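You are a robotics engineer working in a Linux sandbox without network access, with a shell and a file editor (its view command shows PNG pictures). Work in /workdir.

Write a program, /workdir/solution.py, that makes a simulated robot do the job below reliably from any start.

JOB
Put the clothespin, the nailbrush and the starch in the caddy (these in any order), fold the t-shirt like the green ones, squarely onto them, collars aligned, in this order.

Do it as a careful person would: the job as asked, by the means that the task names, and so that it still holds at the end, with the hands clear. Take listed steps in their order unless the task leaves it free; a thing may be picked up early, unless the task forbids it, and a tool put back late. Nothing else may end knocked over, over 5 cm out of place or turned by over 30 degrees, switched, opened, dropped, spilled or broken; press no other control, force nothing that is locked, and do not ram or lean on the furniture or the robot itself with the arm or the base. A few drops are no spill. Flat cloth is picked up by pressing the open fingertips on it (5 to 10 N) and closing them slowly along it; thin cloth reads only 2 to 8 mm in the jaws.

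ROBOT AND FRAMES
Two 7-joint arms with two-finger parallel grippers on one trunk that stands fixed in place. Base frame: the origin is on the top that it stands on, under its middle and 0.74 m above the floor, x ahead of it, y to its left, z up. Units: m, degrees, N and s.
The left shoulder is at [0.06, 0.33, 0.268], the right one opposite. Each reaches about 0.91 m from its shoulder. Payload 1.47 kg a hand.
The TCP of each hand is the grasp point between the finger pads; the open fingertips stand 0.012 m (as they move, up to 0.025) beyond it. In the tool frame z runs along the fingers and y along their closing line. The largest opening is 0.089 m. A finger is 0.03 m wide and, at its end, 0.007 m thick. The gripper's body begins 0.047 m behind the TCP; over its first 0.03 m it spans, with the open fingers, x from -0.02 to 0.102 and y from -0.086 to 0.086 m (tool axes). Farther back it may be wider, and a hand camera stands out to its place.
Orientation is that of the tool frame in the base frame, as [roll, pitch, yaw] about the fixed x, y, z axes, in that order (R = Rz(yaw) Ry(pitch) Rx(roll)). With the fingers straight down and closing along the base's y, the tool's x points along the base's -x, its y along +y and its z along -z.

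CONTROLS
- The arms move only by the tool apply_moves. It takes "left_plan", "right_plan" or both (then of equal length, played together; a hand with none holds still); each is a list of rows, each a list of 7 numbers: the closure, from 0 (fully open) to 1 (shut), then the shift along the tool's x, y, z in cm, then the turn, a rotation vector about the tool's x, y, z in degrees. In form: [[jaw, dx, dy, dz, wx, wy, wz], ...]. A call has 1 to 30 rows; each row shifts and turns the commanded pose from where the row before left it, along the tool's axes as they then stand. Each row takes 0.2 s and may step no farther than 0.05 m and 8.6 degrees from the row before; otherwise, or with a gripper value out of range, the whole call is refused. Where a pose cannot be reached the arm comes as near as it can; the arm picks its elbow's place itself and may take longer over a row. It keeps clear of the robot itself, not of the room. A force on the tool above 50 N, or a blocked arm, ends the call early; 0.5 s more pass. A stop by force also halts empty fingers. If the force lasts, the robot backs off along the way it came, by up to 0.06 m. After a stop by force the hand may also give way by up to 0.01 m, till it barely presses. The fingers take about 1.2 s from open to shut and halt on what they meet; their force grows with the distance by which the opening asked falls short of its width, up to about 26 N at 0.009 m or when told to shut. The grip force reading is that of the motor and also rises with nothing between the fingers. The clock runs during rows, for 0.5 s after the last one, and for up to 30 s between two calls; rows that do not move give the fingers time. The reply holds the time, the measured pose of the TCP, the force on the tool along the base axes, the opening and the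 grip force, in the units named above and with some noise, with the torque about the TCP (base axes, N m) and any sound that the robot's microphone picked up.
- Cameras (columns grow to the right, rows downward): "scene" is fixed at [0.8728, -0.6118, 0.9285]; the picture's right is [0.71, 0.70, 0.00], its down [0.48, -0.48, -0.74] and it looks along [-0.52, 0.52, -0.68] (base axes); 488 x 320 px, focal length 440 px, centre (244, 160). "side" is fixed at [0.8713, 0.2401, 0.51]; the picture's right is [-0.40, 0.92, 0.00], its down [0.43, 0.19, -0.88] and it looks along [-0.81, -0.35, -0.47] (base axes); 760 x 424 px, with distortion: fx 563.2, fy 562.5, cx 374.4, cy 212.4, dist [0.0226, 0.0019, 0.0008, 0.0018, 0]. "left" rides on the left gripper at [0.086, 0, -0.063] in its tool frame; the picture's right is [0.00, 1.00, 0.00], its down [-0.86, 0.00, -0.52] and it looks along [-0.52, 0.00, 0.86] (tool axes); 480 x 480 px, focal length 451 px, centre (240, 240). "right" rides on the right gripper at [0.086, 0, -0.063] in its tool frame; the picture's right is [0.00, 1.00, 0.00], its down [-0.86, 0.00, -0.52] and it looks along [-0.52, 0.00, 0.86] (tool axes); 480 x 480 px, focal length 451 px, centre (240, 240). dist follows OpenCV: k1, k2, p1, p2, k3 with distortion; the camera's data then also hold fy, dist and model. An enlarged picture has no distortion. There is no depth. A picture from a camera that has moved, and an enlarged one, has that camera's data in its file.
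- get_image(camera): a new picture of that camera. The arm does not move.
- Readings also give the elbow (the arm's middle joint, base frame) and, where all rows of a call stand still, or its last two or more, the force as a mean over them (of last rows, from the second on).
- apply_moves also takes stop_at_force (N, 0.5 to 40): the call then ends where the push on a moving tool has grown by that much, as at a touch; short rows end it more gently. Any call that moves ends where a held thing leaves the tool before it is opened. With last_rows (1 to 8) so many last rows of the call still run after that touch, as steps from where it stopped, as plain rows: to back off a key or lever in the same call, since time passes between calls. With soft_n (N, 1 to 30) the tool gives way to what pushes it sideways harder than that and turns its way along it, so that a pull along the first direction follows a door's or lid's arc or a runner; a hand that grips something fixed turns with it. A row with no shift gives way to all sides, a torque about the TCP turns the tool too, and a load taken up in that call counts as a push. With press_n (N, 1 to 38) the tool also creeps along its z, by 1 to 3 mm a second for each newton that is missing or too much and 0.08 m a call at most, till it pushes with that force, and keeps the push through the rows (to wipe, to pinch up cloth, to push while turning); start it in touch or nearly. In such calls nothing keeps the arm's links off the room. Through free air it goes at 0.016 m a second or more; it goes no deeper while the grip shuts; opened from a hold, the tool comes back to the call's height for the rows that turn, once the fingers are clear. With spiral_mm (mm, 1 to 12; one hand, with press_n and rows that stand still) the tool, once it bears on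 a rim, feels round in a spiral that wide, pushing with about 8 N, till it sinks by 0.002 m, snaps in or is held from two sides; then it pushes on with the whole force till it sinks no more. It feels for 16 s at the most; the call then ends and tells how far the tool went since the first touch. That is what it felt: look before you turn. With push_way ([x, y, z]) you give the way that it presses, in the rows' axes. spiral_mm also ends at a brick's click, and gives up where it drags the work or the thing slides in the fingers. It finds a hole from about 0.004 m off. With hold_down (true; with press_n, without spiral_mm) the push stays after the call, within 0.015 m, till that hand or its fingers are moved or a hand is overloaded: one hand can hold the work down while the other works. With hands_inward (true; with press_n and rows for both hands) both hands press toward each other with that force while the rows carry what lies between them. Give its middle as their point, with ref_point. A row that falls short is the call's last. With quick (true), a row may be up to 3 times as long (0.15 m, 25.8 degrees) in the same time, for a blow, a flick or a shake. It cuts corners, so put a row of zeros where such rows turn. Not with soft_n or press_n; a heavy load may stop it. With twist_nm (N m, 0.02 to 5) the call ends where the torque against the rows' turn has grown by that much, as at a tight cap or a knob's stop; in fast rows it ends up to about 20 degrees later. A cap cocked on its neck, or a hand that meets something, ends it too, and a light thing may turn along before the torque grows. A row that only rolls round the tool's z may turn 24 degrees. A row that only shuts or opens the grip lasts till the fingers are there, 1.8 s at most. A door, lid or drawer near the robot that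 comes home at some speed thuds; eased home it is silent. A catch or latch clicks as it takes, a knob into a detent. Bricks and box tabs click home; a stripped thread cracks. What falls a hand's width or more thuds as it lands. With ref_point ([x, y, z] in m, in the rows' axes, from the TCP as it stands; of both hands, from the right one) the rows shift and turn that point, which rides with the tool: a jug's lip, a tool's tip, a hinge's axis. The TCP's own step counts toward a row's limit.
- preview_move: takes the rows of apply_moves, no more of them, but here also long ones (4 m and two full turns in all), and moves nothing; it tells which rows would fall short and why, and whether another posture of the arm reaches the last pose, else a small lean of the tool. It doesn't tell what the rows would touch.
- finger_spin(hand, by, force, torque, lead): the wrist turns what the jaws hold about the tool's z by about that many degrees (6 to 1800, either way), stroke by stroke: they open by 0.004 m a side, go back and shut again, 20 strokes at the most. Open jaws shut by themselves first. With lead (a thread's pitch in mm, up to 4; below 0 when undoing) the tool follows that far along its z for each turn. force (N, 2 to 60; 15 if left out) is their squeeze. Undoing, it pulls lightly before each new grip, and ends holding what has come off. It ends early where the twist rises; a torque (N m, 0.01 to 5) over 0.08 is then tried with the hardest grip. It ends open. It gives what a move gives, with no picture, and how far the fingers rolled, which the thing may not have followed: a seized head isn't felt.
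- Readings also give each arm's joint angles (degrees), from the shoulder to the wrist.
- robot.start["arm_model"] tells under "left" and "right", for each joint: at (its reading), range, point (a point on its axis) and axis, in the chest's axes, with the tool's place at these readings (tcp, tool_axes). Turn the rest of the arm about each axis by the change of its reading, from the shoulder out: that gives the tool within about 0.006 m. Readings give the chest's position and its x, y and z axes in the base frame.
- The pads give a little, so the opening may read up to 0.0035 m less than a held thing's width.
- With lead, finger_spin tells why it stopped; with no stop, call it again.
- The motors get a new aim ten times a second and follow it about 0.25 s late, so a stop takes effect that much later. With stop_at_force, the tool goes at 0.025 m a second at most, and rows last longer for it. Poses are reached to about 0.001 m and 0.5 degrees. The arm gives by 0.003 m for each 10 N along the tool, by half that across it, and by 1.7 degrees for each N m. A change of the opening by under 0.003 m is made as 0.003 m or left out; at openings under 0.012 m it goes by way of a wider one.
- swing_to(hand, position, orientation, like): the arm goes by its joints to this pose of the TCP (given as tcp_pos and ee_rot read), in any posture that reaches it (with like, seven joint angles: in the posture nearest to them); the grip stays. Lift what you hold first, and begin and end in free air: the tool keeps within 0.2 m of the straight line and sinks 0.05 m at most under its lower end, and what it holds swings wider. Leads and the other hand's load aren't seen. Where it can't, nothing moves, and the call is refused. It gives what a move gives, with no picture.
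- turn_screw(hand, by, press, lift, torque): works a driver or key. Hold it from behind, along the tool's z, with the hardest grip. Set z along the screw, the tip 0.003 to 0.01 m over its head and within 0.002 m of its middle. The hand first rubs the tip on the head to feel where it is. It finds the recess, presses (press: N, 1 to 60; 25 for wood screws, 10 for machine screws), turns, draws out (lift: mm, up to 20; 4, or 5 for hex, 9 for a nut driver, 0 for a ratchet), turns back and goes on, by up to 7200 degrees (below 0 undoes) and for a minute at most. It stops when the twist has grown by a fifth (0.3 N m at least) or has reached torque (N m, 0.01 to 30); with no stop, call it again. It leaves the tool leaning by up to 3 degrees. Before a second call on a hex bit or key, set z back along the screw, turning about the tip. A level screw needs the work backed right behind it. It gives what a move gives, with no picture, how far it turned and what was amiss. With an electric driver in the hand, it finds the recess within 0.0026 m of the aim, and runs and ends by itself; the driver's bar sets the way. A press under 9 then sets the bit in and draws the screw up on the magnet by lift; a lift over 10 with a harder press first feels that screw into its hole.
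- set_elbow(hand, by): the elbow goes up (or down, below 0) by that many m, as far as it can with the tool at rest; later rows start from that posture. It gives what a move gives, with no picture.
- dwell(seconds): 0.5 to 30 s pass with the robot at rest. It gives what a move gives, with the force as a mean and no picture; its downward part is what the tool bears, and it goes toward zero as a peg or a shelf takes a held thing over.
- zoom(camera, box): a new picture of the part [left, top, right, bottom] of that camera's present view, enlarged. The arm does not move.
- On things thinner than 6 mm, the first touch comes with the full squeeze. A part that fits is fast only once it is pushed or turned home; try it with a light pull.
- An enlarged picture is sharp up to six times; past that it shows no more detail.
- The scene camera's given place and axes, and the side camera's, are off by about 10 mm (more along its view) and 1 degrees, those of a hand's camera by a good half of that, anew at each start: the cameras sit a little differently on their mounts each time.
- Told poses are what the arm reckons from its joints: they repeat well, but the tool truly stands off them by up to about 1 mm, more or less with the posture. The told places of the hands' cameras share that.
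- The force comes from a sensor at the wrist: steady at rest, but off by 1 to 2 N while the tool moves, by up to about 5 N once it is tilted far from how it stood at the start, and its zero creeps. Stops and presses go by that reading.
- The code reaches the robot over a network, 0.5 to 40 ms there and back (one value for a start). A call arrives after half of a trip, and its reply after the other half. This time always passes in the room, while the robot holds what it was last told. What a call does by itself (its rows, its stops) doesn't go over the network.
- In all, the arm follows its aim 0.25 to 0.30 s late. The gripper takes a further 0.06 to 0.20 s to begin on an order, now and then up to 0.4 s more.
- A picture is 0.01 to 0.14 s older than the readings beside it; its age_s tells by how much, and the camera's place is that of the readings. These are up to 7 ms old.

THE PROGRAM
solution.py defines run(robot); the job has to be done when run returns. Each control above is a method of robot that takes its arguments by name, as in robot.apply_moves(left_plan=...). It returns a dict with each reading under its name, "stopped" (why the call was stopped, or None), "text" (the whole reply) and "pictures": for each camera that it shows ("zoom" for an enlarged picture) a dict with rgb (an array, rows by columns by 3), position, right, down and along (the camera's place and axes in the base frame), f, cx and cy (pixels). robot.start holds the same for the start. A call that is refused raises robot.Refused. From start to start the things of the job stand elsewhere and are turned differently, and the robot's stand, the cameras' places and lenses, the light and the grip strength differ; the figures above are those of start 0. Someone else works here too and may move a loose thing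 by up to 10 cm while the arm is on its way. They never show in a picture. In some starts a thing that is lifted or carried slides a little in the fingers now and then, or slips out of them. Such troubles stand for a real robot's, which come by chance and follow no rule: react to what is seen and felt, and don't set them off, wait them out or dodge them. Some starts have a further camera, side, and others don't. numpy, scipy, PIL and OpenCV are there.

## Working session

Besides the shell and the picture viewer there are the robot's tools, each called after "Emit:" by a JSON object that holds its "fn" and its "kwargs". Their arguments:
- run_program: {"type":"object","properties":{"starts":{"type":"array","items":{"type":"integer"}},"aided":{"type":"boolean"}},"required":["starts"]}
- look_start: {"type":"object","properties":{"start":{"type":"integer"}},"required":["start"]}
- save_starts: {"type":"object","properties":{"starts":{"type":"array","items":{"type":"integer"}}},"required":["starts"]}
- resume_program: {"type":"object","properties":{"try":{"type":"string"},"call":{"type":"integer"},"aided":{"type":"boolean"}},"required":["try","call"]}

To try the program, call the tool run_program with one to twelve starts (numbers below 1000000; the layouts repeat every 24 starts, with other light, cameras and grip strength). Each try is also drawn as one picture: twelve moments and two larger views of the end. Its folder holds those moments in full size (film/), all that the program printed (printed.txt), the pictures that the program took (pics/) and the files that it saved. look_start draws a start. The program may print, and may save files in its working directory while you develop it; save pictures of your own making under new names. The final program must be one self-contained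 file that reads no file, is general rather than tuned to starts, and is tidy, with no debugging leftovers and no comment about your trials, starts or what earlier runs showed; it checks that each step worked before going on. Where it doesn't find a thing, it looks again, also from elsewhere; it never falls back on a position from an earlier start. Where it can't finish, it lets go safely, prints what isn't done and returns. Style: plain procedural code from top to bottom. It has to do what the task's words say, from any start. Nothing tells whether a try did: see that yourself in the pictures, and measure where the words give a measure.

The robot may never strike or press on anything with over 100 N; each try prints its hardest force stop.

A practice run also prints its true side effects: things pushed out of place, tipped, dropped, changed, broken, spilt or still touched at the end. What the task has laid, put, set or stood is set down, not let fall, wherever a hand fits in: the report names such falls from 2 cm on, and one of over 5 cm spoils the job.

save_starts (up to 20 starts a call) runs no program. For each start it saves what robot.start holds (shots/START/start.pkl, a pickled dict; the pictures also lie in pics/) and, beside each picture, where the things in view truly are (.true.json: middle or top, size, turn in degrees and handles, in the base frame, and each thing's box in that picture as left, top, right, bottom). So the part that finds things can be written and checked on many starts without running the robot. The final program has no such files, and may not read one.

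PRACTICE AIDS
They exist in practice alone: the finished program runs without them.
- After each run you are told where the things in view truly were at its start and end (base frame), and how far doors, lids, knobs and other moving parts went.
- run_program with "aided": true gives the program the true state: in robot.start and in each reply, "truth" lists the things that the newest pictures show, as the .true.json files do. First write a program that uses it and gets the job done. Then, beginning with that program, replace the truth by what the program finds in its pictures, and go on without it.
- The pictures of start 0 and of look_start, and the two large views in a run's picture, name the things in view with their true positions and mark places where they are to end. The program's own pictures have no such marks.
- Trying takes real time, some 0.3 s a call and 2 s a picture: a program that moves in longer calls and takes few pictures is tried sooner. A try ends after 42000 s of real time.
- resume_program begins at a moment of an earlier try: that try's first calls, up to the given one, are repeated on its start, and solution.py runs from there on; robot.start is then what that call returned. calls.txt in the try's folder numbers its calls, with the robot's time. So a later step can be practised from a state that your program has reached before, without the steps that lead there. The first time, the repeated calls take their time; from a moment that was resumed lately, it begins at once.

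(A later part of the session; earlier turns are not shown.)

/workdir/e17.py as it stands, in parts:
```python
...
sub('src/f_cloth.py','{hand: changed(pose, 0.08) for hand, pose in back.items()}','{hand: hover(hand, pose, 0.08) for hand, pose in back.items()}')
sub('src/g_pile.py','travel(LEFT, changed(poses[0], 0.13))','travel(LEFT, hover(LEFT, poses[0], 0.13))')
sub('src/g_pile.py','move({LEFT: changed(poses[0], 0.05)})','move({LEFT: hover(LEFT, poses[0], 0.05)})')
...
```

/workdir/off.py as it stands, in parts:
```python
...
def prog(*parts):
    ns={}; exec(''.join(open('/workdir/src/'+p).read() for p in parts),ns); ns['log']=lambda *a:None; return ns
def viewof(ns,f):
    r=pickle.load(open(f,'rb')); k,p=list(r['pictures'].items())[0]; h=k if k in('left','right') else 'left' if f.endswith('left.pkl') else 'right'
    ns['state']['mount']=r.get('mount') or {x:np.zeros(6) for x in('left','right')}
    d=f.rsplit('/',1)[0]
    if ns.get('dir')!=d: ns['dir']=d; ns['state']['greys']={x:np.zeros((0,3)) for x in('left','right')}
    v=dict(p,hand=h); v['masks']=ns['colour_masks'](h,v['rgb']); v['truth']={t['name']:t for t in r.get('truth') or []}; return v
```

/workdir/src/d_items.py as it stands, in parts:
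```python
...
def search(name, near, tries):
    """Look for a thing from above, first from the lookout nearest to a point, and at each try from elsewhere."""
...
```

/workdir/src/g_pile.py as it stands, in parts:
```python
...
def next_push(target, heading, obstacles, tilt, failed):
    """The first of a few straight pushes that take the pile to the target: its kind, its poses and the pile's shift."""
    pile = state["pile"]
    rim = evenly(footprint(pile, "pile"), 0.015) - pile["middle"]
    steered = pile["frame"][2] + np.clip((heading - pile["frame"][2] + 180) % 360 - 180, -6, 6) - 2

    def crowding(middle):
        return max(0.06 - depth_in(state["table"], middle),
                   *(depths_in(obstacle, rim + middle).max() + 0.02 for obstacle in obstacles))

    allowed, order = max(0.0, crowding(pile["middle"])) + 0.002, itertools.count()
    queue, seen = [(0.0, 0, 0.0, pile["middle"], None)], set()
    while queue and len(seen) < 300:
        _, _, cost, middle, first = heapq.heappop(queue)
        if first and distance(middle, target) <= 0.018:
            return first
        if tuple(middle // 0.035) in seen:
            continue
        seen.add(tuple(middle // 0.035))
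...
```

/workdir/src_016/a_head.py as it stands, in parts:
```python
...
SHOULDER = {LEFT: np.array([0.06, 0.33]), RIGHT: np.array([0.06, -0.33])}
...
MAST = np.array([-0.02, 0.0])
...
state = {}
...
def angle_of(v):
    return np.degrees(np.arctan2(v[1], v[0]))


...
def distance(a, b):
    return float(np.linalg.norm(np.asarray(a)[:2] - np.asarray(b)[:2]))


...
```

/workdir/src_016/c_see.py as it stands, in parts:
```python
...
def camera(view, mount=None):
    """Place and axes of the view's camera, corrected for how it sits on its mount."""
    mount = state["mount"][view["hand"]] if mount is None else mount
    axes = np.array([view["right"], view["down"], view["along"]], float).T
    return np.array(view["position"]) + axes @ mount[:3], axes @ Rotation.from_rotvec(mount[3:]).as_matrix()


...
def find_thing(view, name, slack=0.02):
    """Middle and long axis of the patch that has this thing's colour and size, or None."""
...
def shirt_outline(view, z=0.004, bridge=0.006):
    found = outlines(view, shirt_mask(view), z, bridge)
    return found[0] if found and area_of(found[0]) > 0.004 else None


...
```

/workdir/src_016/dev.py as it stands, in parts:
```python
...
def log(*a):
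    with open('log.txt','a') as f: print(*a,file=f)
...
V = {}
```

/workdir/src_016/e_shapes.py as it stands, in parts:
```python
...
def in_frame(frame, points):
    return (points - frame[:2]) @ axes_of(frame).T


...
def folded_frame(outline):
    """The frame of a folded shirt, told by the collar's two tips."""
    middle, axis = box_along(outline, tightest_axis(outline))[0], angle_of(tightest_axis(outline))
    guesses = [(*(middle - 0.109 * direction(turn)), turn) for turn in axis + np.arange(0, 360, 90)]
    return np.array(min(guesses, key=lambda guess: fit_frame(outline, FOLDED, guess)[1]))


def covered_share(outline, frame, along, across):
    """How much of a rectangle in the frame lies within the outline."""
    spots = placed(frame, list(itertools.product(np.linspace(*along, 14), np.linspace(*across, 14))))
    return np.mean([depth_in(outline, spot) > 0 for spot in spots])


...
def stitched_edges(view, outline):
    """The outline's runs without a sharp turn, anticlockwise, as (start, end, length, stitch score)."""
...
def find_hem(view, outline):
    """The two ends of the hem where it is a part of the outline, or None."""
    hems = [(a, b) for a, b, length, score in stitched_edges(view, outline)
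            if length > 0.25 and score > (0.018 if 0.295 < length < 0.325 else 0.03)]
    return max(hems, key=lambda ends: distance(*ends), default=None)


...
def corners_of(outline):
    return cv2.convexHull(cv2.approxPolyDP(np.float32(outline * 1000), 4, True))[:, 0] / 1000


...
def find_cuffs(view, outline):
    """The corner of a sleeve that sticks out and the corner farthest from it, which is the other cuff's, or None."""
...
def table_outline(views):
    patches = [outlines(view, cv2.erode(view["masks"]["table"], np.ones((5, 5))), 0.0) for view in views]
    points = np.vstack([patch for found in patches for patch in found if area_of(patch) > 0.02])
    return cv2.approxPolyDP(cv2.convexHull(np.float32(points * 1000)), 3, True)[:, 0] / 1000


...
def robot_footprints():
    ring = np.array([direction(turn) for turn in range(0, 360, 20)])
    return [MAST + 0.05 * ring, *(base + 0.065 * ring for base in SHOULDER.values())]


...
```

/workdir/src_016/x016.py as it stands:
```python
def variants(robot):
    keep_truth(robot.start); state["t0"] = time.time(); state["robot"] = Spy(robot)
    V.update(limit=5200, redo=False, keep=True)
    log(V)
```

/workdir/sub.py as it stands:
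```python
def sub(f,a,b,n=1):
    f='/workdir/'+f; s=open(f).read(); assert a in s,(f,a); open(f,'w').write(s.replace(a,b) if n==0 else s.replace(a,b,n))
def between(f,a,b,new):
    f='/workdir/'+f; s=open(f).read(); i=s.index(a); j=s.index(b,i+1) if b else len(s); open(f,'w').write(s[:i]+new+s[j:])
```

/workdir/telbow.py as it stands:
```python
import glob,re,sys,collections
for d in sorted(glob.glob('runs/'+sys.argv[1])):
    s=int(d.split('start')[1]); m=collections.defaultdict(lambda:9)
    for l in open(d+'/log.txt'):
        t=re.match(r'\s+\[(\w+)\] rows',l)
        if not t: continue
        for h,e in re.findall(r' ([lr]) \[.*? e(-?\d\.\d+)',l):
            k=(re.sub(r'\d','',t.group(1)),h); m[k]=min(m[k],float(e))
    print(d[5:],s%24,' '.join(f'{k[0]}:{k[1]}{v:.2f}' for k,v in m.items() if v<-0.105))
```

```bash
cd /workdir; cat > tc4.py <<'E'
from tends import *
R=[]
for d in sorted(glob.glob('runs/01[2346]_*')+glob.glob('runs/009_*')):
    L=open(d+'/log.txt').read(); m=re.search(r'room \[(.*?)\]',L)
    if not m: continue
    state['work']=np.array(m.group(1).split()[:3],float)
    for g in sorted(glob.glob(d+'/0[1-4]_*left.pkl')): viewof(ns,g)
    for f in sorted(glob.glob(d+'/*_o[0-9]*_left.pkl'))[1:]:
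        v=viewof(ns,f); o=shirt_outline(v); t=v['truth'].get('yellow t-shirt')
        if o is None or not t or find_hem(v,o) or t['lies_open']>.9: continue
        C=np.array(t['own_corners'])[:,:2]; p=find_cuffs(v,o)
        print(f[5:-9].ljust(22),t['lies_open'],p and [('rlLR'[int(np.argmin(np.linalg.norm(C-q,axis=1)))],int(np.linalg.norm(C-q,axis=1).min()*1000)) for q in p])
E
python3 tc4.py > /tmp/c_old.txt; python3 - <<'E'
from sub import *
between('src/e_shapes.py','def find_cuffs(','def free_corners','''def find_cuffs(view, outline):
    """The corner of a sleeve that sticks out and the corner farthest from it, which is the other cuff's, or None."""
    def doubt(edge):
        a, b, _, score = edge
        frame, width = np.append(a, angle_of(b - a)), distance(a, b)
        hemmed_in = sum(covered_share(outline, frame, (start, start + 0.015), (0.015, 0.035))
                        for start in (-0.027, width + 0.012))
        trailed = in_frame(state["work"], (a + b) / 2)[0] > 0.15  # the ends that were held lie nearer, and crumpled
        return hemmed_in + (0 if 0.035 < score < 0.115 else 0.25 if trailed else 1)

    cuff = min((edge for edge in stitched_edges(view, outline) if edge[2] < 0.103 and doubt(edge) < 0.7),
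               key=doubt, default=())
    pairs = [pair for pair in itertools.product(cuff[:2], corners_of(outline)) if distance(*pair) > 0.3]
    return max(pairs, key=lambda pair: distance(*pair), default=None)


''')
E
python3 tc4.py > /tmp/c_new.txt; cat /tmp/c_new.txt; echo; diff /tmp/c_old.txt /tmp/c_new.txt | grep '^<'
```

```text
009_start308/31_o2     0.86 None
009_start314/28_o1     0.57 [('L', 12), ('R', 33)]
009_start314/30_o2     0.56 [('L', 10), ('R', 60)]
009_start314/32_o3     0.53 [('L', 9), ('R', 60)]
009_start348/28_o1     0.22 None
009_start348/30_o2     0.42 [('L', 20), ('R', 61)]
009_start348/32_o3     0.46 None
009_start399/28_o1     0.56 [('L', 12), ('R', 59)]
009_start478/28_o1     0.57 [('L', 13), ('R', 32)]
009_start478/29_o2     0.57 [('L', 12), ('R', 30)]
009_start491/31_o2     0.88 None
009_start508/31_o2     0.79 None
009_start549/28_o1     0.55 [('L', 13), ('R', 26)]
009_start575/28_o1     0.68 [('L', 25), ('R', 94)]
009_start575/33_o3     0.8 None
012_start101/48_o1     0.56 [('L', 10), ('R', 82)]
012_start101/50_o2     0.46 [('L', 11), ('R', 88)]
012_start101/52_o3     0.44 [('L', 11), ('R', 78)]
012_start177/28_o1     0.63 None
012_start231/29_o2     0.9 [('R', 8), ('l', 20)]
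012_start256/31_o2     0.9 [('R', 7), ('l', 20)]
012_start50/31_o2      0.76 [('L', 9), ('r', 65)]
012_start50/36_o0      0.3 None
012_start75/28_o2      0.9 [('R', 5), ('l', 16)]
013_start107/28_o1     0.68 [('L', 16), ('R', 59)]
013_start107/30_o2     0.37 [('L', 10), ('R', 77)]
013_start107/32_o3     0.47 [('R', 10), ('L', 20)]
013_start235/30_o1     0.22 None
013_start235/32_o2     0.35 None
013_start235/34_o3     0.48 None
013_start235/35_o4     0.48 None
013_start235/36_o5     0.48 None
013_start235/38_o6     0.24 None
013_start286/29_o2     0.85 None
013_start311/29_o2     0.9 [('L', 7), ('r', 20)]
013_start311/44_o0     0.27 None
013_start356/29_o2     0.59 [('R', 13), ('L', 18)]
013_start356/31_o3     0.44 None
013_start356/33_o4     0.45 [('R', 8), ('L', 15)]
014_start581/51_o0     0.21 None
014_start581/54_o2     0.84 None
014_start581/60_o0     0.23 None
014_start581/62_o1     0.5 None
014_start581/64_o2     0.47 [('L', 11), ('R', 16)]
014_start592/57_o0     0.29 None
014_start592/58_o1     0.4 None
014_start592/60_o2     0.44 None
014_start592/62_o3     0.42 None
014_start592/63_o4     0.44 [('R', 12), ('L', 7)]
014_start603/30_o3     0.46 None
014_start603/32_o4     0.39 [('L', 12), ('R', 14)]
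014_start609/46_o0     0.28 None
014_start609/48_o1     0.24 None
014_start609/53_o5     0.35 None
014_start609/55_o6     0.44 [('L', 8), ('R', 3)]
014_start609/56_o7     0.29 None
014_start609/58_o8     0.35 None
014_start636/28_o1     0.41 None
014_start636/30_o2     0.18 None
014_start636/32_o3     0.57 None
014_start636/34_o5     0.64 None
014_start636/36_o6     0.33 None
014_start636/38_o8     0.67 None
014_start636/40_o9     0.3 None
014_start636/42_o10    0.33 None
014_start636/44_o11    0.48 None
014_start638/53_o0     0.22 None
014_start655/30_o1     0.66 [('L', 15), ('R', 67)]
014_start659/30_o1     0.65 [('L', 11), ('R', 65)]
014_start668/28_o1     0.61 [('L', 12), ('R', 91)]
016_start697/28_o1     0.66 [('L', 14), ('R', 69)]
016_start704/29_o2     0.84 None
016_start707/27_o0     0.24 None
016_start709/30_o1     0.68 [('L', 13), ('R', 92)]
016_start712/32_o1     0.22 None
016_start712/35_o3     0.89 [('L', 8), ('r', 25)]
016_start714/27_o0     0.23 None
016_start719/28_o1     0.43 [('R', 85), ('l', 3)]
016_start719/29_o2     0.45 [('L', 9), ('R', 92)]
016_start719/31_o3     0.46 None
016_start719/33_o4     0.44 None

< 009_start549/28_o1     0.55 None
< 012_start101/52_o3     0.44 None
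< 012_start50/31_o2      0.76 None
< 014_start581/64_o2     0.47 None
< 014_start609/55_o6     0.44 None
< 016_start719/29_o2     0.45 None
```

```bash
cd /workdir; cat runs/015_start19/log.txt | cut -c1-220 | head -40; cat runs/015_start19/printed.txt; ls runs/015_start19 runs/013_start235 | head -80; grep -E "blocked" runs/013_start235/log.txt | cut -c1-200 | head -8
```

```text
runs/013_start235:
01_survey_left.pkl
02_survey_right.pkl
03_survey_left.pkl
04_survey_right.pkl
05_survey_left.pkl
06_survey_right.pkl
07_survey_left.pkl
08_survey_right.pkl
09_survey_left.pkl
10_survey_right.pkl
11_survey_left.pkl
12_survey_left.pkl
13_survey_left.pkl
14_survey_left.pkl
15_items_right.pkl
16_items_right.pkl
17_items_right.pkl
18_items_right.pkl
19_items_right.pkl
20_items_right.pkl
21_items_right.pkl
22_items_right.pkl
23_items_right.pkl
24_items_right.pkl
25_items_right.pkl
26_items_right.pkl
27_items_right.pkl
28_room_right.pkl
29_o0_left.pkl
30_o1_left.pkl
31_ends1_left.pkl
32_o2_left.pkl
33_ends2_left.pkl
34_o3_left.pkl
35_o4_left.pkl
36_o5_left.pkl
37_ends5_left.pkl
38_o6_left.pkl
calls.txt
film
film.png
log.txt
pics
printed.txt
solution.py

runs/015_start19:
pics
  [ends0] rows 13 t 135.0 real 111 l [0.368, 0.18, 0.331] [99, 0, -21] F[-0.4, 0.3, 0.0] o0.089 g0.1 e-0.05 r [0.349, -0.12, 0.296] [269, -5, 8] F[0.2, -0.3, -0.2] o0.0019 g28.0 e0.05 stopped in row 1
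NOTDONE a move ended early (stopped in row 12 (right hand): the arm was blocked; the commanded pose is now the measured one)
  [ends0] rows 4 t 145.9 real 129 r [0.305, -0.149, 0.116] [269, -5, 8] F[0.4, -0.7, 0.3] o0.0259 g0.0 e0.04 stopped in row 4 (right hand): the arm was blocked (upper arm on something outside); the co
  [o1] rows 1 t 146.9 real 13 r [0.305, -0.148, 0.135] [269, -4, 8] F[0.5, -0.4, 0.4] o0.0259 g0.0 e0.03 stopped in row 1 (right hand): the arm was blocked (upper arm on something outside); the comman
  [ends1] rows 4 t 188.6 real 141 l [0.131, 0.093, 0.064] [89, 0, 0] F[0.2, 0.3, -0.1] o0.0256 g0.0 e-0.02 r [0.135, -0.181, 0.068] [269, -7, -14] F[-0.4, -0.9, -0.3] o0.0259 g0.1 e-0.08 stopped in ro
  [o2] rows 1 t 190.6 real 14 r [0.136, -0.179, 0.089] [269, -8, -15] F[-0.1, -1.0, 0.0] o0.0259 g0.0 e-0.08 stopped in row 1 (right hand): the arm was blocked (upper arm on something outside); the co
  [ends2] rows 4 t 241.8 real 66 l [0.133, 0.088, 0.032] [89, 0, 0] F[-0.1, 0.3, 0.2] o0.0256 g0.1 e0.02 r [0.137, -0.183, 0.03] [269, -7, -14] F[0.1, -0.8, -0.3] o0.0262 g0.1 e0.03 stopped in row 4 (
  [o3] rows 2 t 243.8 real 13 r [0.144, -0.178, 0.045] [269, -7, -14] F[-0.3, -0.7, -0.1] o0.0262 g0.1 e0.02 stopped in row 2 (right hand): the arm was blocked (upper arm on something outside); the cocat: runs/015_start19/log.txt: No such file or directory
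cat: runs/015_start19/printed.txt: No such file or directory
```

Emit:
{"fn": "look_start", "kwargs": {"start": 19}}

```text
time_s: 0.0
left_tcp_pos: [0.3637, 0.1452, 0.3548]
left_ee_rot: [180.0, 0.0, -180.0]
left_ft_force: [0.0, 0.0, 0.0]
left_wrist_torque: [0.0, 0.0, 0.0]
left_opening: 0.0889
left_gripper_force: 0.0
left_joint angles: [61.6, -26.2, -23.2, 118.9, -10.0, 85.5, -138.5]
left_elbow: [0.037, 0.415, 0.5519]
right_tcp_pos: [0.4116, -0.2116, 0.2691]
right_ee_rot: [-180.0, 0.0, 180.0]
right_ft_force: [0.0, 0.0, 0.0]
right_wrist_torque: [0.0, 0.0, 0.0]
right_opening: 0.0889
right_gripper_force: 0.0
right_joint angles: [61.0, -26.1, -36.0, 130.1, -15.7, 72.2, -147.2]
right_elbow: [0.0429, -0.4241, 0.5502]
chest position: [-0.0001, -0.0001, 0.2681]
chest axes: [[1.0, 0.0, 0.0], [0.0, 1.0, 0.0], [0.0, 0.0, 1.0]]
pictures: runs/017_start19/pics/000_scene.png, runs/017_start19/pics/000_right.png, runs/017_start19/pics/000_left.png, runs/017_start19/pics/000_side.png
```

```bash
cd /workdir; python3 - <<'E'
import cv2,numpy as np,pickle,glob
ims=[cv2.imread(f'runs/017_start19/pics/000_{c}.png') for c in ('scene','side')]
ims=[cv2.resize(i,(int(i.shape[1]*420/i.shape[0]),420)) for i in ims]
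top=np.hstack(ims)
from off import *
ns=prog('a_head.py','b_move.py','c_see.py','e_shapes.py'); globals().update(ns)
S=420; X,Y=np.arange(.9,-.6,-1/S),np.arange(1.0,-1.0,-1/S); G=np.dstack(np.meshgrid(X,Y,indexing='ij')).reshape(-1,2)
acc=np.zeros((len(X),len(Y),3),np.uint8)
for f in sorted(glob.glob('runs/013_start235/*_survey_*.pkl')):
    k=int(f.split('/')[-1][:2])
    if 4<k<11: continue
    v=viewof(ns,f); c,ax=camera(v); r=(np.c_[G,np.zeros(len(G))]-c)@ax; px=np.float32(r[:,:2]/np.maximum(r[:,2:],1e-3)*v['f']+239.5).reshape(len(X),len(Y),2)
    ok=(px.min(2)>0)&(px.max(2)<479)&~((px[...,1]>310)&(np.abs(px[...,0]-240)>140)); acc[ok]=cv2.remap(v['rgb'],px,None,1)[...,::-1][ok]
P=lambda p:(int((1-p[1])*S),int((.9-p[0])*S))
for b in SHOULDER.values(): cv2.circle(acc,P(b),int(.065*S),(0,0,255),1)
cv2.circle(acc,P(MAST),20,(0,0,255),1)
out=np.zeros((420+acc.shape[0],max(top.shape[1],acc.shape[1]),3),np.uint8); out[:420,:top.shape[1]]=top; out[420:,:acc.shape[1]]=acc
f=cv2.imread('runs/013_start235/film/06_%s'%[x for x in __import__('os').listdir('runs/013_start235/film') if x.startswith('06')][0][3:]); out[420:420+f.shape[0],850:850+f.shape[1]]=f[:,:out.shape[1]-850]
cv2.imwrite('view/a.png',out)
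E
```

```text
(no output)
```

View /workdir/view/a.png

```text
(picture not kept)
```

```bash
cd /workdir; cat > t19.py <<'E'
from off import *
import time
ns=prog('a_head.py','b_move.py','c_see.py','e_shapes.py','g_pile.py'); globals().update(ns)
fs=sorted(glob.glob('runs/013_start235/*_survey_*.pkl')); V=[viewof(ns,f) for f in fs]
state['table']=table_outline(V[:4]); print(state['table'].round(2))
p=find_thing(V[-1],'pile',.035); state['pile']=dict(p,frame=folded_frame(p['outline'])); print(state['pile']['frame'],p['middle'])
t=time.time()
try: k,poses,sh=next_push(np.array([0.385,0.3]),180,robot_footprints(),0,[]); print(k,sh)
except NotDone as e: print(e)
print(time.time()-t)
E
python3 t19.py; cat m13.py; ./b.sh h_run.py x016.py; time python3 m13.py 0 3 9 2>&1 | tail -20
```

```text
[[ 0.2  -0.63]
 [ 0.68 -0.16]
 [ 0.69 -0.07]
 [ 0.08  0.56]
 [ 0.04  0.26]
 [ 0.04 -0.15]
 [ 0.08 -0.51]]
[-4.93183705e-02  5.23718825e-01  2.36563107e+02] [-0.10937935  0.43275906]
(2, 0) [0.18748742 0.1243924 ]
4.189788818359375
import sys; sys.path.insert(0,'/workdir')
from mock1 import *
PL=pickle.load(open('/workdir/places.pkl','rb'))
def hook(s):
    m=s.m; tag=m.state['tag']; W=m.state.get('work')
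    def put(P,z=0.005): s.scene['yellow']=(np.array(P),z)
    s.T=[dict(name='yellow t-shirt',centre=[0,0,0],own_corners=[],neck=[0,0,0],lies_open=0,top_z=0)]
    if tag in('room','back') and 'work' in m.state and s.__dict__.get('slid')!=tag:
        s.slid=tag; s.scene['caddy']=(s.scene['caddy'][0]+s.shift*(1 if tag=='room' else -1),.042)
        for k in('starch','nailbrush','clothespin'): s.scene.pop(k,None)
    if tag=='ends0': put(m.placed(W,[(0.2,-0.1),(0.29,-0.1),(0.3,0.0),(0.26,0.07),(0.22,0.02)]))
    if tag=='o1': put(m.placed(W,[(0.03,-0.14),(0.03,0.14),(0.2,0.17),(0.335,0.155),(0.325,-0.155),(0.2,-0.17)]))
    if tag in('o2',): put(m.placed(W+[0.005,0,2],m.FLAT))
    tp=lambda P,lo:np.c_[P[:,0],np.clip(P[:,1],-lo*np.interp(P[:,0],[0,.24],[.066,.089]),np.interp(P[:,0],[0,.24],[.066,.089]))]; F=m.evenly(m.FLAT,.004)
    if tag=='side1': put(m.placed(W+[0.005,0,2],tp(F,9)))
    if tag=='side2': put(m.placed(W+[0.005,0,2],tp(F,1)))
    if tag=='cross': put(m.placed(W+[0.005,0,2],np.clip(m.FLAT,(0.205,-.092),(1,.092))))
    if tag=='undo':
        s.u=s.__dict__.get('u',0)+1
        if s.u>1: put(m.placed(W,[(0.2,-0.1),(0.29,-0.1),(0.3,0.0),(0.26,0.07),(0.18,0.06)]))
    if tag in('lay','home','back'): put(s.scene['pile'][0],0.05); s.scene['sun']=(s.scene['pile'][0].mean(0)+.028*np.array([m.direction(a) for a in range(0,360,20)]),.07)
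Robot.set_elbow=lambda s,hand,by:dict(s.r,pictures={})
def swing(s,hand,position,orientation,like):
    s.r[hand+'_joint angles']=like; s.r[hand+'_tcp_pos']=position; s.r[hand+'_ee_rot']=orientation
    if abs(like[6])>170: s.warn('swingJ7',hand,(round(like[6]),np.round(position,2)))
    return s.apply_moves(**{hand+'_plan':[[1-s.m.state['opening'][hand]/0.089,0,0,0,0,0,0]]})
Robot.swing_to=swing
for k in map(int,sys.argv[1:]):
    m,r=load(k); r.n=k; r.hook=hook; m.calibrate=lambda v:0; P=PL[k%24]; m.MOCK=1
    m.table_outline=lambda v:np.array(P['table'],float); r.edge=P['table'][:,0].max()
    r.scene['pile']=(m.placed(P['pf'],m.FOLDED),.036)
    m.find_hem=lambda v,o:None if m.state['tag']=='o0' else tuple(m.placed(m.state['work'],[(0.325,-0.155),(0.335,0.155)]))
    m.fill_caddy=lambda:None; m.shows_print=lambda v:m.state['tag'] in('lay','back')
    pr=m.plan_room
    def room():
        f,r.shift=pr(); return f,r.shift
    m.plan_room=room
    bp=m.next_push
    def push(*a):
        kd,p,sh=bp(*a); r.scene['pile']=(r.scene['pile'][0]+sh,.036); return kd,p,sh
    m.next_push=push
    print(k,flush=True); m.run(r); sys.stdout.flush(); os.system("grep -A12 Traceback log.txt | grep -v '^  \\[\\|swung' | tail -8; grep -E 'NOTDONE|^room|^fault|^corner' log.txt | cut -c1-60 | tr '\n' '|'; echo")
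0
room [0.08  0.    0.069] [ 0.038 -0.181]|corner [0.015 0.052]|corner [ 0.016 -0.053]|fault None|
3
  WARN side1 arms fore hand (np.float64(0.024), ([0.4, -0.08, 0.15], [0.15, -0.02, 0.15]))
  WARN lay arms grip cam (np.float64(0.018), ([0.27, 0.3, 0.29], [0.31, 0.16, 0.29]))
room [ 0.083 -0.019 -3.908] [0. 0.]|corner [0.014 0.051]|corner [ 0.016 -0.054]|fault None|
9
  WARN side1 arms fore hand (np.float64(0.026), ([0.41, -0.09, 0.15], [0.17, -0.04, 0.15]))
room [ 0.095 -0.033 -0.041] [-0.012 -0.059]|corner [0.015 0.052]|corner [ 0.016 -0.052]|fault None|
real	0m22.155s
user	0m17.:00s
sys	0m0.486s
```

```bash
cd /workdir; python3 - <<'E'
from sub import *
sub('src/g_pile.py','max(0.0, crowding(pile["middle"])) + 0.002','np.clip(crowding(pile["middle"]), 0, 0.05) + 0.002')
E
python3 t19.py | tail -2; sed 's/limit=5200/limit=7500/' src/x016.py > src/x018.py; ./b.sh h_run.py x018.py; python3 m13.py 0 2>&1 | tail -3; rm -rf src_018; cp -r src src_018; grep -c . solution.py
```

```text
there is no way to push the pile
0.02861809730529785
0
room [0.08  0.    0.069] [ 0.038 -0.181]|corner [0.015 0.052]|corner [ 0.016 -0.053]|fault None|
1232
```

Emit:
{"fn": "run_program", "kwargs": {"starts": [728,741,740,743,722,724,725,726,729,730,737,742], "aided": true}}

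```text
start 728: the program ran to its end; ended at 373 s after 240 calls; force stops 0; side effects: none; picture: runs/018_start728/film.png
truly, at the start (base frame, m): clothespin middle [0.405, 0.009, 0.008], turned -89.0 degrees; line caddy top [0.235, -0.135, 0.004], turned 90.0 degrees; nailbrush middle [0.285, 0.038, 0.012], turned 10.0 degrees; starch middle [0.365, -0.175, 0.013], turned -92.0 degrees; yellow t-shirt middle [0.264, 0.195, 0.024], its own corners (two of the hem, then the upper outer ends) [[0.277, 0.168, 0.001], [0.284, 0.192, 0.001], [0.231, 0.238, 0.001], [0.346, 0.196, 0.007]], the middle of its top edge [0.205, 0.182, 0.01], 23% lying open; caddy middle [0.235, -0.135, 0.021], turned 90.0 degrees
truly, at the end (base frame, m): clothespin middle [0.206, -0.105, 0.012], turned -180.0 degrees; line caddy top [0.236, -0.133, 0.004], turned 90.0 degrees; nailbrush middle [0.203, -0.16, 0.016], turned 2.0 degrees; starch middle [0.285, -0.133, 0.017], turned -89.0 degrees; yellow t-shirt middle [0.295, 0.611, 0.057], its own corners (two of the hem, then the upper outer ends) [[0.238, 0.55, 0.049], [0.225, 0.63, 0.049], [0.237, 0.577, 0.068], [0.27, 0.617, 0.065]], the middle of its top edge [0.177, 0.579, 0.043], 28% lying open; folded green t-shirt middle [0.286, 0.608, 0.031], turned 107.0 degrees; folded green t-shirt middle [0.284, 0.61, 0.01], turned 105.0 degrees; caddy middle [0.236, -0.133, 0.021], turned 90.0 degrees

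start 741: the program ran to its end; ended at 358 s after 237 calls; force stops 0; side effects: none; picture: runs/018_start741/film.png
truly, at the start (base frame, m): clothespin middle [0.387, -0.293, 0.008], turned -160.0 degrees; line caddy top [0.361, -0.127, 0.004], turned -12.0 degrees; nailbrush middle [0.526, -0.088, 0.012], turned -139.0 degrees; starch middle [0.497, -0.277, 0.013], turned 78.0 degrees; yellow t-shirt middle [0.347, 0.133, 0.024], its own corners (two of the hem, then the upper outer ends) [[0.356, 0.104, 0.001], [0.367, 0.127, 0.001], [0.321, 0.181, 0.001], [0.429, 0.123, 0.007]], the middle of its top edge [0.287, 0.129, 0.01], 24% lying open; caddy middle [0.361, -0.127, 0.021], turned -12.0 degrees
truly, at the end (base frame, m): clothespin middle [0.322, -0.14, 0.012], turned -101.0 degrees; line caddy top [0.359, -0.126, 0.004], turned -12.0 degrees; nailbrush middle [0.377, -0.155, 0.016], turned -101.0 degrees; starch middle [0.366, -0.079, 0.017], turned 169.0 degrees; yellow t-shirt middle [0.355, 0.427, 0.054], its own corners (two of the hem, then the upper outer ends) [[0.282, 0.376, 0.046], [0.27, 0.453, 0.045], [0.296, 0.386, 0.06], [0.31, 0.448, 0.05]], the middle of its top edge [0.231, 0.406, 0.042], 30% lying open; folded green t-shirt middle [0.347, 0.424, 0.031], turned 103.0 degrees; folded green t-shirt middle [0.346, 0.423, 0.01], turned 102.0 degrees; caddy middle [0.359, -0.126, 0.021], turned -12.0 degrees

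start 740: the program ran to its end; ended at 638 s after 400 calls; force stops 0; side effects: none; picture: runs/018_start740/film.png
truly, at the start (base frame, m): clothespin middle [0.528, -0.174, 0.008], turned 64.0 degrees; line caddy top [0.285, -0.185, 0.004], turned 90.0 degrees; nailbrush middle [0.475, -0.047, 0.012], turned 86.0 degrees; starch middle [0.421, -0.247, 0.013], turned 115.0 degrees; yellow t-shirt middle [0.396, 0.157, 0.024], its own corners (two of the hem, then the upper outer ends) [[0.397, 0.126, 0.001], [0.413, 0.145, 0.001], [0.384, 0.21, 0.001], [0.471, 0.124, 0.007]], the middle of its top edge [0.337, 0.17, 0.01], 23% lying open; caddy middle [0.285, -0.185, 0.021], turned 90.0 degrees
truly, at the end (base frame, m): clothespin middle [0.261, -0.155, 0.012], turned -1.0 degrees; line caddy top [0.285, -0.185, 0.004], turned 90.0 degrees; nailbrush middle [0.256, -0.208, 0.016], turned -2.0 degrees; starch middle [0.335, -0.186, 0.017], turned 89.0 degrees; yellow t-shirt middle [0.39, 0.585, 0.058], its own corners (two of the hem, then the upper outer ends) [[0.314, 0.584, 0.044], [0.362, 0.606, 0.052], [0.321, 0.618, 0.054], [0.342, 0.623, 0.054]], the middle of its top edge [0.273, 0.652, 0.035], 28% lying open; folded green t-shirt middle [0.38, 0.585, 0.031], turned 64.0 degrees; folded green t-shirt middle [0.382, 0.581, 0.01], turned 63.0 degrees; caddy middle [0.285, -0.185, 0.021], turned 90.0 degrees

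start 743: the program ran to its end; ended at 443 s after 290 calls; force stops 0; side effects: none; picture: runs/018_start743/film.png
truly, at the start (base frame, m): clothespin middle [0.462, -0.244, 0.008], turned 84.0 degrees; line caddy top [0.235, -0.235, 0.004], turned 90.0 degrees; nailbrush middle [0.348, -0.101, 0.012], turned 86.0 degrees; starch middle [0.4, -0.344, 0.013], turned -110.0 degrees; yellow t-shirt middle [0.295, 0.146, 0.024], its own corners (two of the hem, then the upper outer ends) [[0.295, 0.115, 0.001], [0.312, 0.134, 0.001], [0.285, 0.199, 0.001], [0.37, 0.11, 0.007]], the middle of its top edge [0.237, 0.161, 0.01], 23% lying open; caddy middle [0.235, -0.235, 0.021], turned 90.0 degrees
truly, at the end (base frame, m): clothespin middle [0.209, -0.209, 0.012], turned 0.0 degrees; line caddy top [0.232, -0.236, 0.004], turned 90.0 degrees; nailbrush middle [0.203, -0.263, 0.016], turned 0.0 degrees; starch middle [0.279, -0.236, 0.017], turned -90.0 degrees; yellow t-shirt middle [0.286, 0.488, 0.059], its own corners (two of the hem, then the upper outer ends) [[0.22, 0.452, 0.049], [0.221, 0.522, 0.045], [0.21, 0.482, 0.07], [0.247, 0.496, 0.059]], the middle of its top edge [0.162, 0.489, 0.039], 27% lying open; folded green t-shirt middle [0.283, 0.483, 0.031], turned 95.0 degrees; folded green t-shirt middle [0.276, 0.485, 0.01], turned 92.0 degrees; caddy middle [0.232, -0.236, 0.021], turned 90.0 degrees

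start 722: the program ran to its end; ended at 471 s after 287 calls; force stops 0; side effects: none; picture: runs/018_start722/film.png
truly, at the start (base frame, m): clothespin middle [0.465, -0.269, 0.008], turned 5.0 degrees; line caddy top [0.235, -0.135, 0.004], turned 90.0 degrees; nailbrush middle [0.478, -0.022, 0.012], turned 92.0 degrees; starch middle [0.392, -0.141, 0.013], turned 116.0 degrees; yellow t-shirt middle [0.313, 0.217, 0.024], its own corners (two of the hem, then the upper outer ends) [[0.332, 0.193, 0.001], [0.334, 0.218, 0.001], [0.273, 0.254, 0.001], [0.394, 0.235, 0.007]], the middle of its top edge [0.258, 0.194, 0.01], 24% lying open; caddy middle [0.235, -0.135, 0.021], turned 90.0 degrees
truly, at the end (base frame, m): clothespin middle [0.208, -0.105, 0.012], turned 0.0 degrees; line caddy top [0.233, -0.132, 0.004], turned 90.0 degrees; nailbrush middle [0.205, -0.159, 0.016], turned 1.0 degrees; starch middle [0.28, -0.132, 0.017], turned 91.0 degrees; yellow t-shirt middle [0.211, 0.602, 0.056], its own corners (two of the hem, then the upper outer ends) [[0.141, 0.607, 0.045], [0.151, 0.645, 0.05], [0.136, 0.58, 0.062], [0.173, 0.65, 0.058]], the middle of its top edge [0.096, 0.642, 0.042], 28% lying open; folded green t-shirt middle [0.203, 0.601, 0.031], turned 77.0 degrees; folded green t-shirt middle [0.199, 0.607, 0.01], turned 74.0 degrees; caddy middle [0.233, -0.132, 0.021], turned 90.0 degrees

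start 724: the program ran to its end; ended at 414 s after 259 calls; force stops 0; side effects: none; picture: runs/018_start724/film.png
truly, at the start (base frame, m): clothespin middle [0.4, -0.13, 0.008], turned -121.0 degrees; line caddy top [0.235, -0.135, 0.004], turned 90.0 degrees; nailbrush middle [0.441, -0.25, 0.012], turned -106.0 degrees; starch middle [0.39, -0.031, 0.013], turned -115.0 degrees; yellow t-shirt middle [0.259, 0.208, 0.024], its own corners (two of the hem, then the upper outer ends) [[0.276, 0.183, 0.001], [0.279, 0.208, 0.001], [0.22, 0.246, 0.001], [0.34, 0.221, 0.007]], the middle of its top edge [0.202, 0.186, 0.01], 24% lying open; caddy middle [0.235, -0.135, 0.021], turned 90.0 degrees
truly, at the end (base frame, m): clothespin middle [0.214, -0.101, 0.012], turned 179.0 degrees; line caddy top [0.236, -0.131, 0.004], turned 90.0 degrees; nailbrush middle [0.209, -0.156, 0.016], turned 179.0 degrees; starch middle [0.282, -0.131, 0.017], turned -90.0 degrees; yellow t-shirt middle [0.211, 0.503, 0.055], its own corners (two of the hem, then the upper outer ends) [[0.151, 0.465, 0.046], [0.141, 0.532, 0.046], [0.159, 0.481, 0.055], [0.158, 0.545, 0.054]], the middle of its top edge [0.085, 0.519, 0.041], 29% lying open; folded green t-shirt middle [0.201, 0.503, 0.031], turned 86.0 degrees; folded green t-shirt middle [0.196, 0.512, 0.01], turned 82.0 degrees; caddy middle [0.236, -0.131, 0.021], turned 90.0 degrees

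start 725: the program ran to its end; ended at 432 s after 264 calls; force stops 0; side effects: none; picture: runs/018_start725/film.png
truly, at the start (base frame, m): clothespin middle [0.44, -0.058, 0.008], turned -59.0 degrees; line caddy top [0.235, -0.135, 0.004], turned 90.0 degrees; nailbrush middle [0.336, -0.015, 0.012], turned -26.0 degrees; starch middle [0.377, -0.246, 0.013], turned -27.0 degrees; yellow t-shirt middle [0.275, 0.15, 0.024], its own corners (two of the hem, then the upper outer ends) [[0.285, 0.121, 0.001], [0.295, 0.144, 0.001], [0.248, 0.197, 0.001], [0.357, 0.14, 0.007]], the middle of its top edge [0.215, 0.145, 0.01], 24% lying open; caddy middle [0.235, -0.135, 0.021], turned 90.0 degrees
truly, at the end (base frame, m): clothespin middle [0.207, -0.105, 0.012], turned 178.0 degrees; line caddy top [0.236, -0.134, 0.004], turned 90.0 degrees; nailbrush middle [0.203, -0.16, 0.016], turned 0.0 degrees; starch middle [0.287, -0.135, 0.017], turned -91.0 degrees; yellow t-shirt middle [0.234, 0.549, 0.056], its own corners (two of the hem, then the upper outer ends) [[0.165, 0.474, 0.044], [0.145, 0.572, 0.047], [0.184, 0.521, 0.057], [0.184, 0.582, 0.051]], the middle of its top edge [0.113, 0.529, 0.043], 28% lying open; folded green t-shirt middle [0.221, 0.544, 0.031], turned 106.0 degrees; folded green t-shirt middle [0.214, 0.54, 0.01], turned 105.0 degrees; caddy middle [0.236, -0.134, 0.021], turned 90.0 degrees

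start 726: the program ran to its end; ended at 425 s after 262 calls; force stops 0; side effects: none; picture: runs/018_start726/film.png
truly, at the start (base frame, m): clothespin middle [0.387, -0.182, 0.008], turned 94.0 degrees; line caddy top [0.235, -0.135, 0.004], turned 90.0 degrees; nailbrush middle [0.391, -0.005, 0.012], turned -176.0 degrees; starch middle [0.449, -0.141, 0.013], turned 99.0 degrees; yellow t-shirt middle [0.341, 0.253, 0.024], its own corners (two of the hem, then the upper outer ends) [[0.353, 0.224, 0.001], [0.361, 0.248, 0.001], [0.31, 0.298, 0.001], [0.424, 0.25, 0.007]], the middle of its top edge [0.281, 0.243, 0.01], 23% lying open; caddy middle [0.235, -0.135, 0.021], turned 90.0 degrees
truly, at the end (base frame, m): clothespin middle [0.213, -0.101, 0.012], turned 0.0 degrees; nailbrush middle [0.206, -0.156, 0.016], turned 179.0 degrees; starch middle [0.284, -0.131, 0.017], turned 90.0 degrees; yellow t-shirt middle [0.258, 0.607, 0.057], its own corners (two of the hem, then the upper outer ends) [[0.185, 0.556, 0.05], [0.196, 0.673, 0.046], [0.194, 0.565, 0.064], [0.205, 0.639, 0.047]], the middle of its top edge [0.147, 0.609, 0.043], 29% lying open; folded green t-shirt middle [0.246, 0.609, 0.031], turned 90.0 degrees; folded green t-shirt middle [0.24, 0.614, 0.01], turned 90.0 degrees; caddy middle [0.235, -0.131, 0.021], turned 90.0 degrees

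start 729: the program ran to its end; ended at 523 s after 319 calls; force stops 0; side effects: line caddy was pushed out of place; picture: runs/018_start729/film.png
truly, at the start (base frame, m): clothespin middle [0.41, -0.327, 0.008], turned -116.0 degrees; line caddy top [0.235, -0.335, 0.004], turned 90.0 degrees; nailbrush middle [0.375, -0.222, 0.012], turned -82.0 degrees; starch middle [0.324, -0.458, 0.013], turned 91.0 degrees; yellow t-shirt middle [0.299, -0.031, 0.024], its own corners (two of the hem, then the upper outer ends) [[0.294, -0.061, 0.001], [0.314, -0.045, 0.001], [0.297, 0.024, 0.001], [0.367, -0.077, 0.007]], the middle of its top edge [0.243, -0.007, 0.01], 23% lying open; caddy middle [0.235, -0.335, 0.021], turned 90.0 degrees
truly, at the end (base frame, m): clothespin middle [0.203, -0.356, 0.012], turned -180.0 degrees; line caddy top [0.224, -0.385, 0.004], turned 89.0 degrees; nailbrush middle [0.199, -0.409, 0.016], turned 178.0 degrees; starch middle [0.272, -0.385, 0.017], turned 89.0 degrees; yellow t-shirt middle [0.225, -0.021, 0.008], its own corners (two of the hem, then the upper outer ends) [[0.233, 0.14, 0.017], [0.242, 0.202, 0.002], [0.44, -0.05, 0.001], [0.256, -0.197, 0.007]], the middle of its top edge [0.224, -0.195, 0.002], 57% lying open; caddy middle [0.224, -0.385, 0.021], turned 89.0 degrees
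Not done: the t-shirt does not lie neatly on the pile in its place, since dev.

start 730: the program ran to its end; ended at 379 s after 241 calls; force stops 0; side effects: none; picture: runs/018_start730/film.png
truly, at the start (base frame, m): clothespin middle [0.463, -0.081, 0.008], turned -114.0 degrees; line caddy top [0.235, -0.135, 0.004], turned 90.0 degrees; nailbrush middle [0.389, 0.045, 0.012], turned 85.0 degrees; starch middle [0.383, -0.246, 0.013], turned -49.0 degrees; yellow t-shirt middle [0.303, 0.274, 0.024], its own corners (two of the hem, then the upper outer ends) [[0.318, 0.247, 0.001], [0.324, 0.271, 0.001], [0.268, 0.315, 0.001], [0.386, 0.279, 0.007]], the middle of its top edge [0.245, 0.258, 0.01], 23% lying open; caddy middle [0.235, -0.135, 0.021], turned 90.0 degrees
truly, at the end (base frame, m): clothespin middle [0.209, -0.104, 0.012], turned -179.0 degrees; line caddy top [0.234, -0.132, 0.004], turned 90.0 degrees; nailbrush middle [0.203, -0.159, 0.016], turned 1.0 degrees; starch middle [0.281, -0.13, 0.017], turned -89.0 degrees; yellow t-shirt middle [0.354, 0.555, 0.055], its own corners (two of the hem, then the upper outer ends) [[0.297, 0.503, 0.043], [0.282, 0.573, 0.048], [0.29, 0.504, 0.057], [0.294, 0.518, 0.048]], the middle of its top edge [0.227, 0.527, 0.04], 28% lying open; folded green t-shirt middle [0.341, 0.551, 0.031], turned 103.0 degrees; folded green t-shirt middle [0.339, 0.549, 0.01], turned 101.0 degrees; caddy middle [0.234, -0.132, 0.021], turned 90.0 degrees

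start 737: the program ran to its end; ended at 424 s after 273 calls; force stops 0; side effects: none; picture: runs/018_start737/film.png
truly, at the start (base frame, m): clothespin middle [0.479, -0.255, 0.008], turned 22.0 degrees; line caddy top [0.294, -0.116, 0.004], turned -150.0 degrees; nailbrush middle [0.424, -0.15, 0.012], turned 96.0 degrees; starch middle [0.485, -0.034, 0.013], turned -36.0 degrees; yellow t-shirt middle [0.306, 0.257, 0.024], its own corners (two of the hem, then the upper outer ends) [[0.307, 0.226, 0.001], [0.323, 0.245, 0.001], [0.293, 0.31, 0.001], [0.381, 0.224, 0.007]], the middle of its top edge [0.246, 0.269, 0.01], 24% lying open; caddy middle [0.294, -0.116, 0.021], turned -150.0 degrees
truly, at the end (base frame, m): clothespin middle [0.277, -0.151, 0.012], turned 119.0 degrees; line caddy top [0.294, -0.116, 0.004], turned -151.0 degrees; nailbrush middle [0.328, -0.126, 0.016], turned 120.0 degrees; starch middle [0.271, -0.077, 0.017], turned 29.0 degrees; yellow t-shirt middle [0.244, 0.524, 0.056], its own corners (two of the hem, then the upper outer ends) [[0.167, 0.52, 0.045], [0.201, 0.589, 0.053], [0.185, 0.527, 0.068], [0.234, 0.561, 0.068]], the middle of its top edge [0.13, 0.579, 0.043], 29% lying open; folded green t-shirt middle [0.232, 0.526, 0.031], turned 68.0 degrees; folded green t-shirt middle [0.23, 0.527, 0.01], turned 65.0 degrees; caddy middle [0.294, -0.116, 0.021], turned -151.0 degrees

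start 742: the program ran to its end; ended at 381 s after 250 calls; force stops 0; side effects: none; picture: runs/018_start742/film.png
truly, at the start (base frame, m): clothespin middle [0.464, -0.041, 0.008], turned 76.0 degrees; line caddy top [0.235, -0.185, 0.004], turned 90.0 degrees; nailbrush middle [0.393, -0.077, 0.012], turned 104.0 degrees; starch middle [0.357, -0.236, 0.013], turned 89.0 degrees; yellow t-shirt middle [0.263, 0.177, 0.024], its own corners (two of the hem, then the upper outer ends) [[0.276, 0.15, 0.001], [0.283, 0.173, 0.001], [0.231, 0.222, 0.001], [0.345, 0.176, 0.007]], the middle of its top edge [0.203, 0.167, 0.01], 23% lying open; caddy middle [0.235, -0.185, 0.021], turned 90.0 degrees
truly, at the end (base frame, m): clothespin middle [0.206, -0.159, 0.012], turned 2.0 degrees; line caddy top [0.235, -0.185, 0.004], turned 90.0 degrees; nailbrush middle [0.205, -0.213, 0.016], turned 3.0 degrees; starch middle [0.281, -0.184, 0.017], turned 91.0 degrees; yellow t-shirt middle [0.278, 0.515, 0.056], its own corners (two of the hem, then the upper outer ends) [[0.232, 0.434, 0.045], [0.201, 0.553, 0.062], [0.233, 0.478, 0.064], [0.224, 0.529, 0.053]], the middle of its top edge [0.166, 0.47, 0.043], 30% lying open; folded green t-shirt middle [0.265, 0.51, 0.031], turned 112.0 degrees; folded green t-shirt middle [0.264, 0.515, 0.01], turned 110.0 degrees; caddy middle [0.235, -0.185, 0.021], turned 90.0 degrees
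```

```bash
cd /workdir; python3 telbow.py '018_*'; for d in runs/018_*; do echo $d $(grep -oE "^  \[(ends|hem|cuffs|side|cross|dock|lay|undo|home)[0-9]*\]" $d/log.txt | uniq | tr -d '\n []' | sed 's/\([0-9]\)/\1 /g'); grep -E "^(NOTDONE|fault [^N]|refused)" $d/log.txt | cut -c1-150; done; ./tres.py 4 '018_*/*_back_left'
```

```text
018_start722 2 
018_start724 4 dock:l-0.14
018_start725 5 
018_start726 6 
018_start728 8 
018_start729 9 
018_start730 10 
018_start737 17 cross:l-0.11
018_start740 20 hem:r-0.11 cross:r-0.11
018_start741 21 
018_start742 22 
018_start743 23 
runs/018_start722 ends0 hem1 side1 side2 crossdocklayhome
runs/018_start724 ends0 hem1 side1 side2 crossdocklayhome
runs/018_start725 ends0 hem1 side1 side2 crossdocklayhome
runs/018_start726 ends0 hem1 side1 side2 crossdocklayhome
runs/018_start728 ends0 hem1 side1 side2 crossdocklayhome
runs/018_start729 ends0 cuffs1 ends2 cuffs3 ends4 ends5 cuffs6 cuffs7 hem8 ends9
NOTDONE a move ended early (stopped in row 6 (left hand): the held thing left the tool; the commanded pose is now the measured one)
runs/018_start730 ends0 hem1 side1 side2 crossdocklayhome
runs/018_start737 ends0 hem1 side1 side2 crossdocklayhome
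runs/018_start740 ends0 ends1 hem2 hem3 ends4 ends5 cuffs6 hem7 side1 side2 crossdocklayhome
refused right [ 2.0000e-01 -1.5000e-01  1.6000e-01  2.0201e+02 -2.0230e+01  1.5200e+00
runs/018_start741 ends0 hem1 side1 side2 crossdocklayhome
runs/018_start742 ends0 hem1 side1 side2 crossdocklayhome
runs/018_start743 ends0 hem1 side1 side2 crossdocklayhome
722/50_back    seen [-113  -99  120   88] corners [[97, 83], [-107, 73], [-109, -79], [105, -101]] neck [113. -16.] top 0.08 mid [-8. -3.]
724/47_back    seen [-116  -93  122   96] corners [[100, 90], [-110, 67], [-114, -82], [103, -92]] neck [117.  -8.] top 0.076 mid [-10.  -1.]
725/46_back    seen [-118  -93  115   98] corners [[104, -94], [96, 85], [-103, 82], [-107, -77]] neck [108. -15.] top 0.078 mid [-14.  -1.]
726/48_back    seen [-116 -101  111  102] corners [[94, 100], [-102, 86], [-107, -79], [110, -87]] neck [99.  0.] top 0.082 mid [-12.   2.]
728/45_back    seen [-111 -101  120   95] corners [[103, -98], [100, 84], [-102, 83], [-103, -80]] neck [113.  -4.] top 0.082 mid [-9. -0.]
730/46_back    seen [-122  -98  122   88] corners [[101, -100], [109, 76], [-114, 77], [-114, -82]] neck [116.  -2.] top 0.078 mid [-14.  -1.]
737/49_back    seen [-116  -99  123   90] corners [[109, 77], [-109, 88], [-111, -84], [103, -93]] neck [114. -11.] top 0.082 mid [-12.  -3.]
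740/56_back    seen [-117  -94  125   85] corners [[104, 76], [-97, 85], [-108, -86], [127, -67]] neck [126. -13.] top 0.08 mid [-9. -4.]
741/43_back    seen [-116 -105  127   92] corners [[102, -107], [103, 90], [-105, 86], [-113, -84]] neck [117.  -9.] top 0.074 mid [-8. -1.]
742/47_back    seen [-120 -102  117  101] corners [[100, -93], [89, 99], [-109, 86], [-110, -80]] neck [107.   0.] top 0.078 mid [-14.   0.]
743/60_back    seen [-110  -96  129   84] corners [[115, -88], [114, 69], [-97, 80], [-102, -80]] neck [120. -17.] top 0.085 mid [-3. -5.]
```

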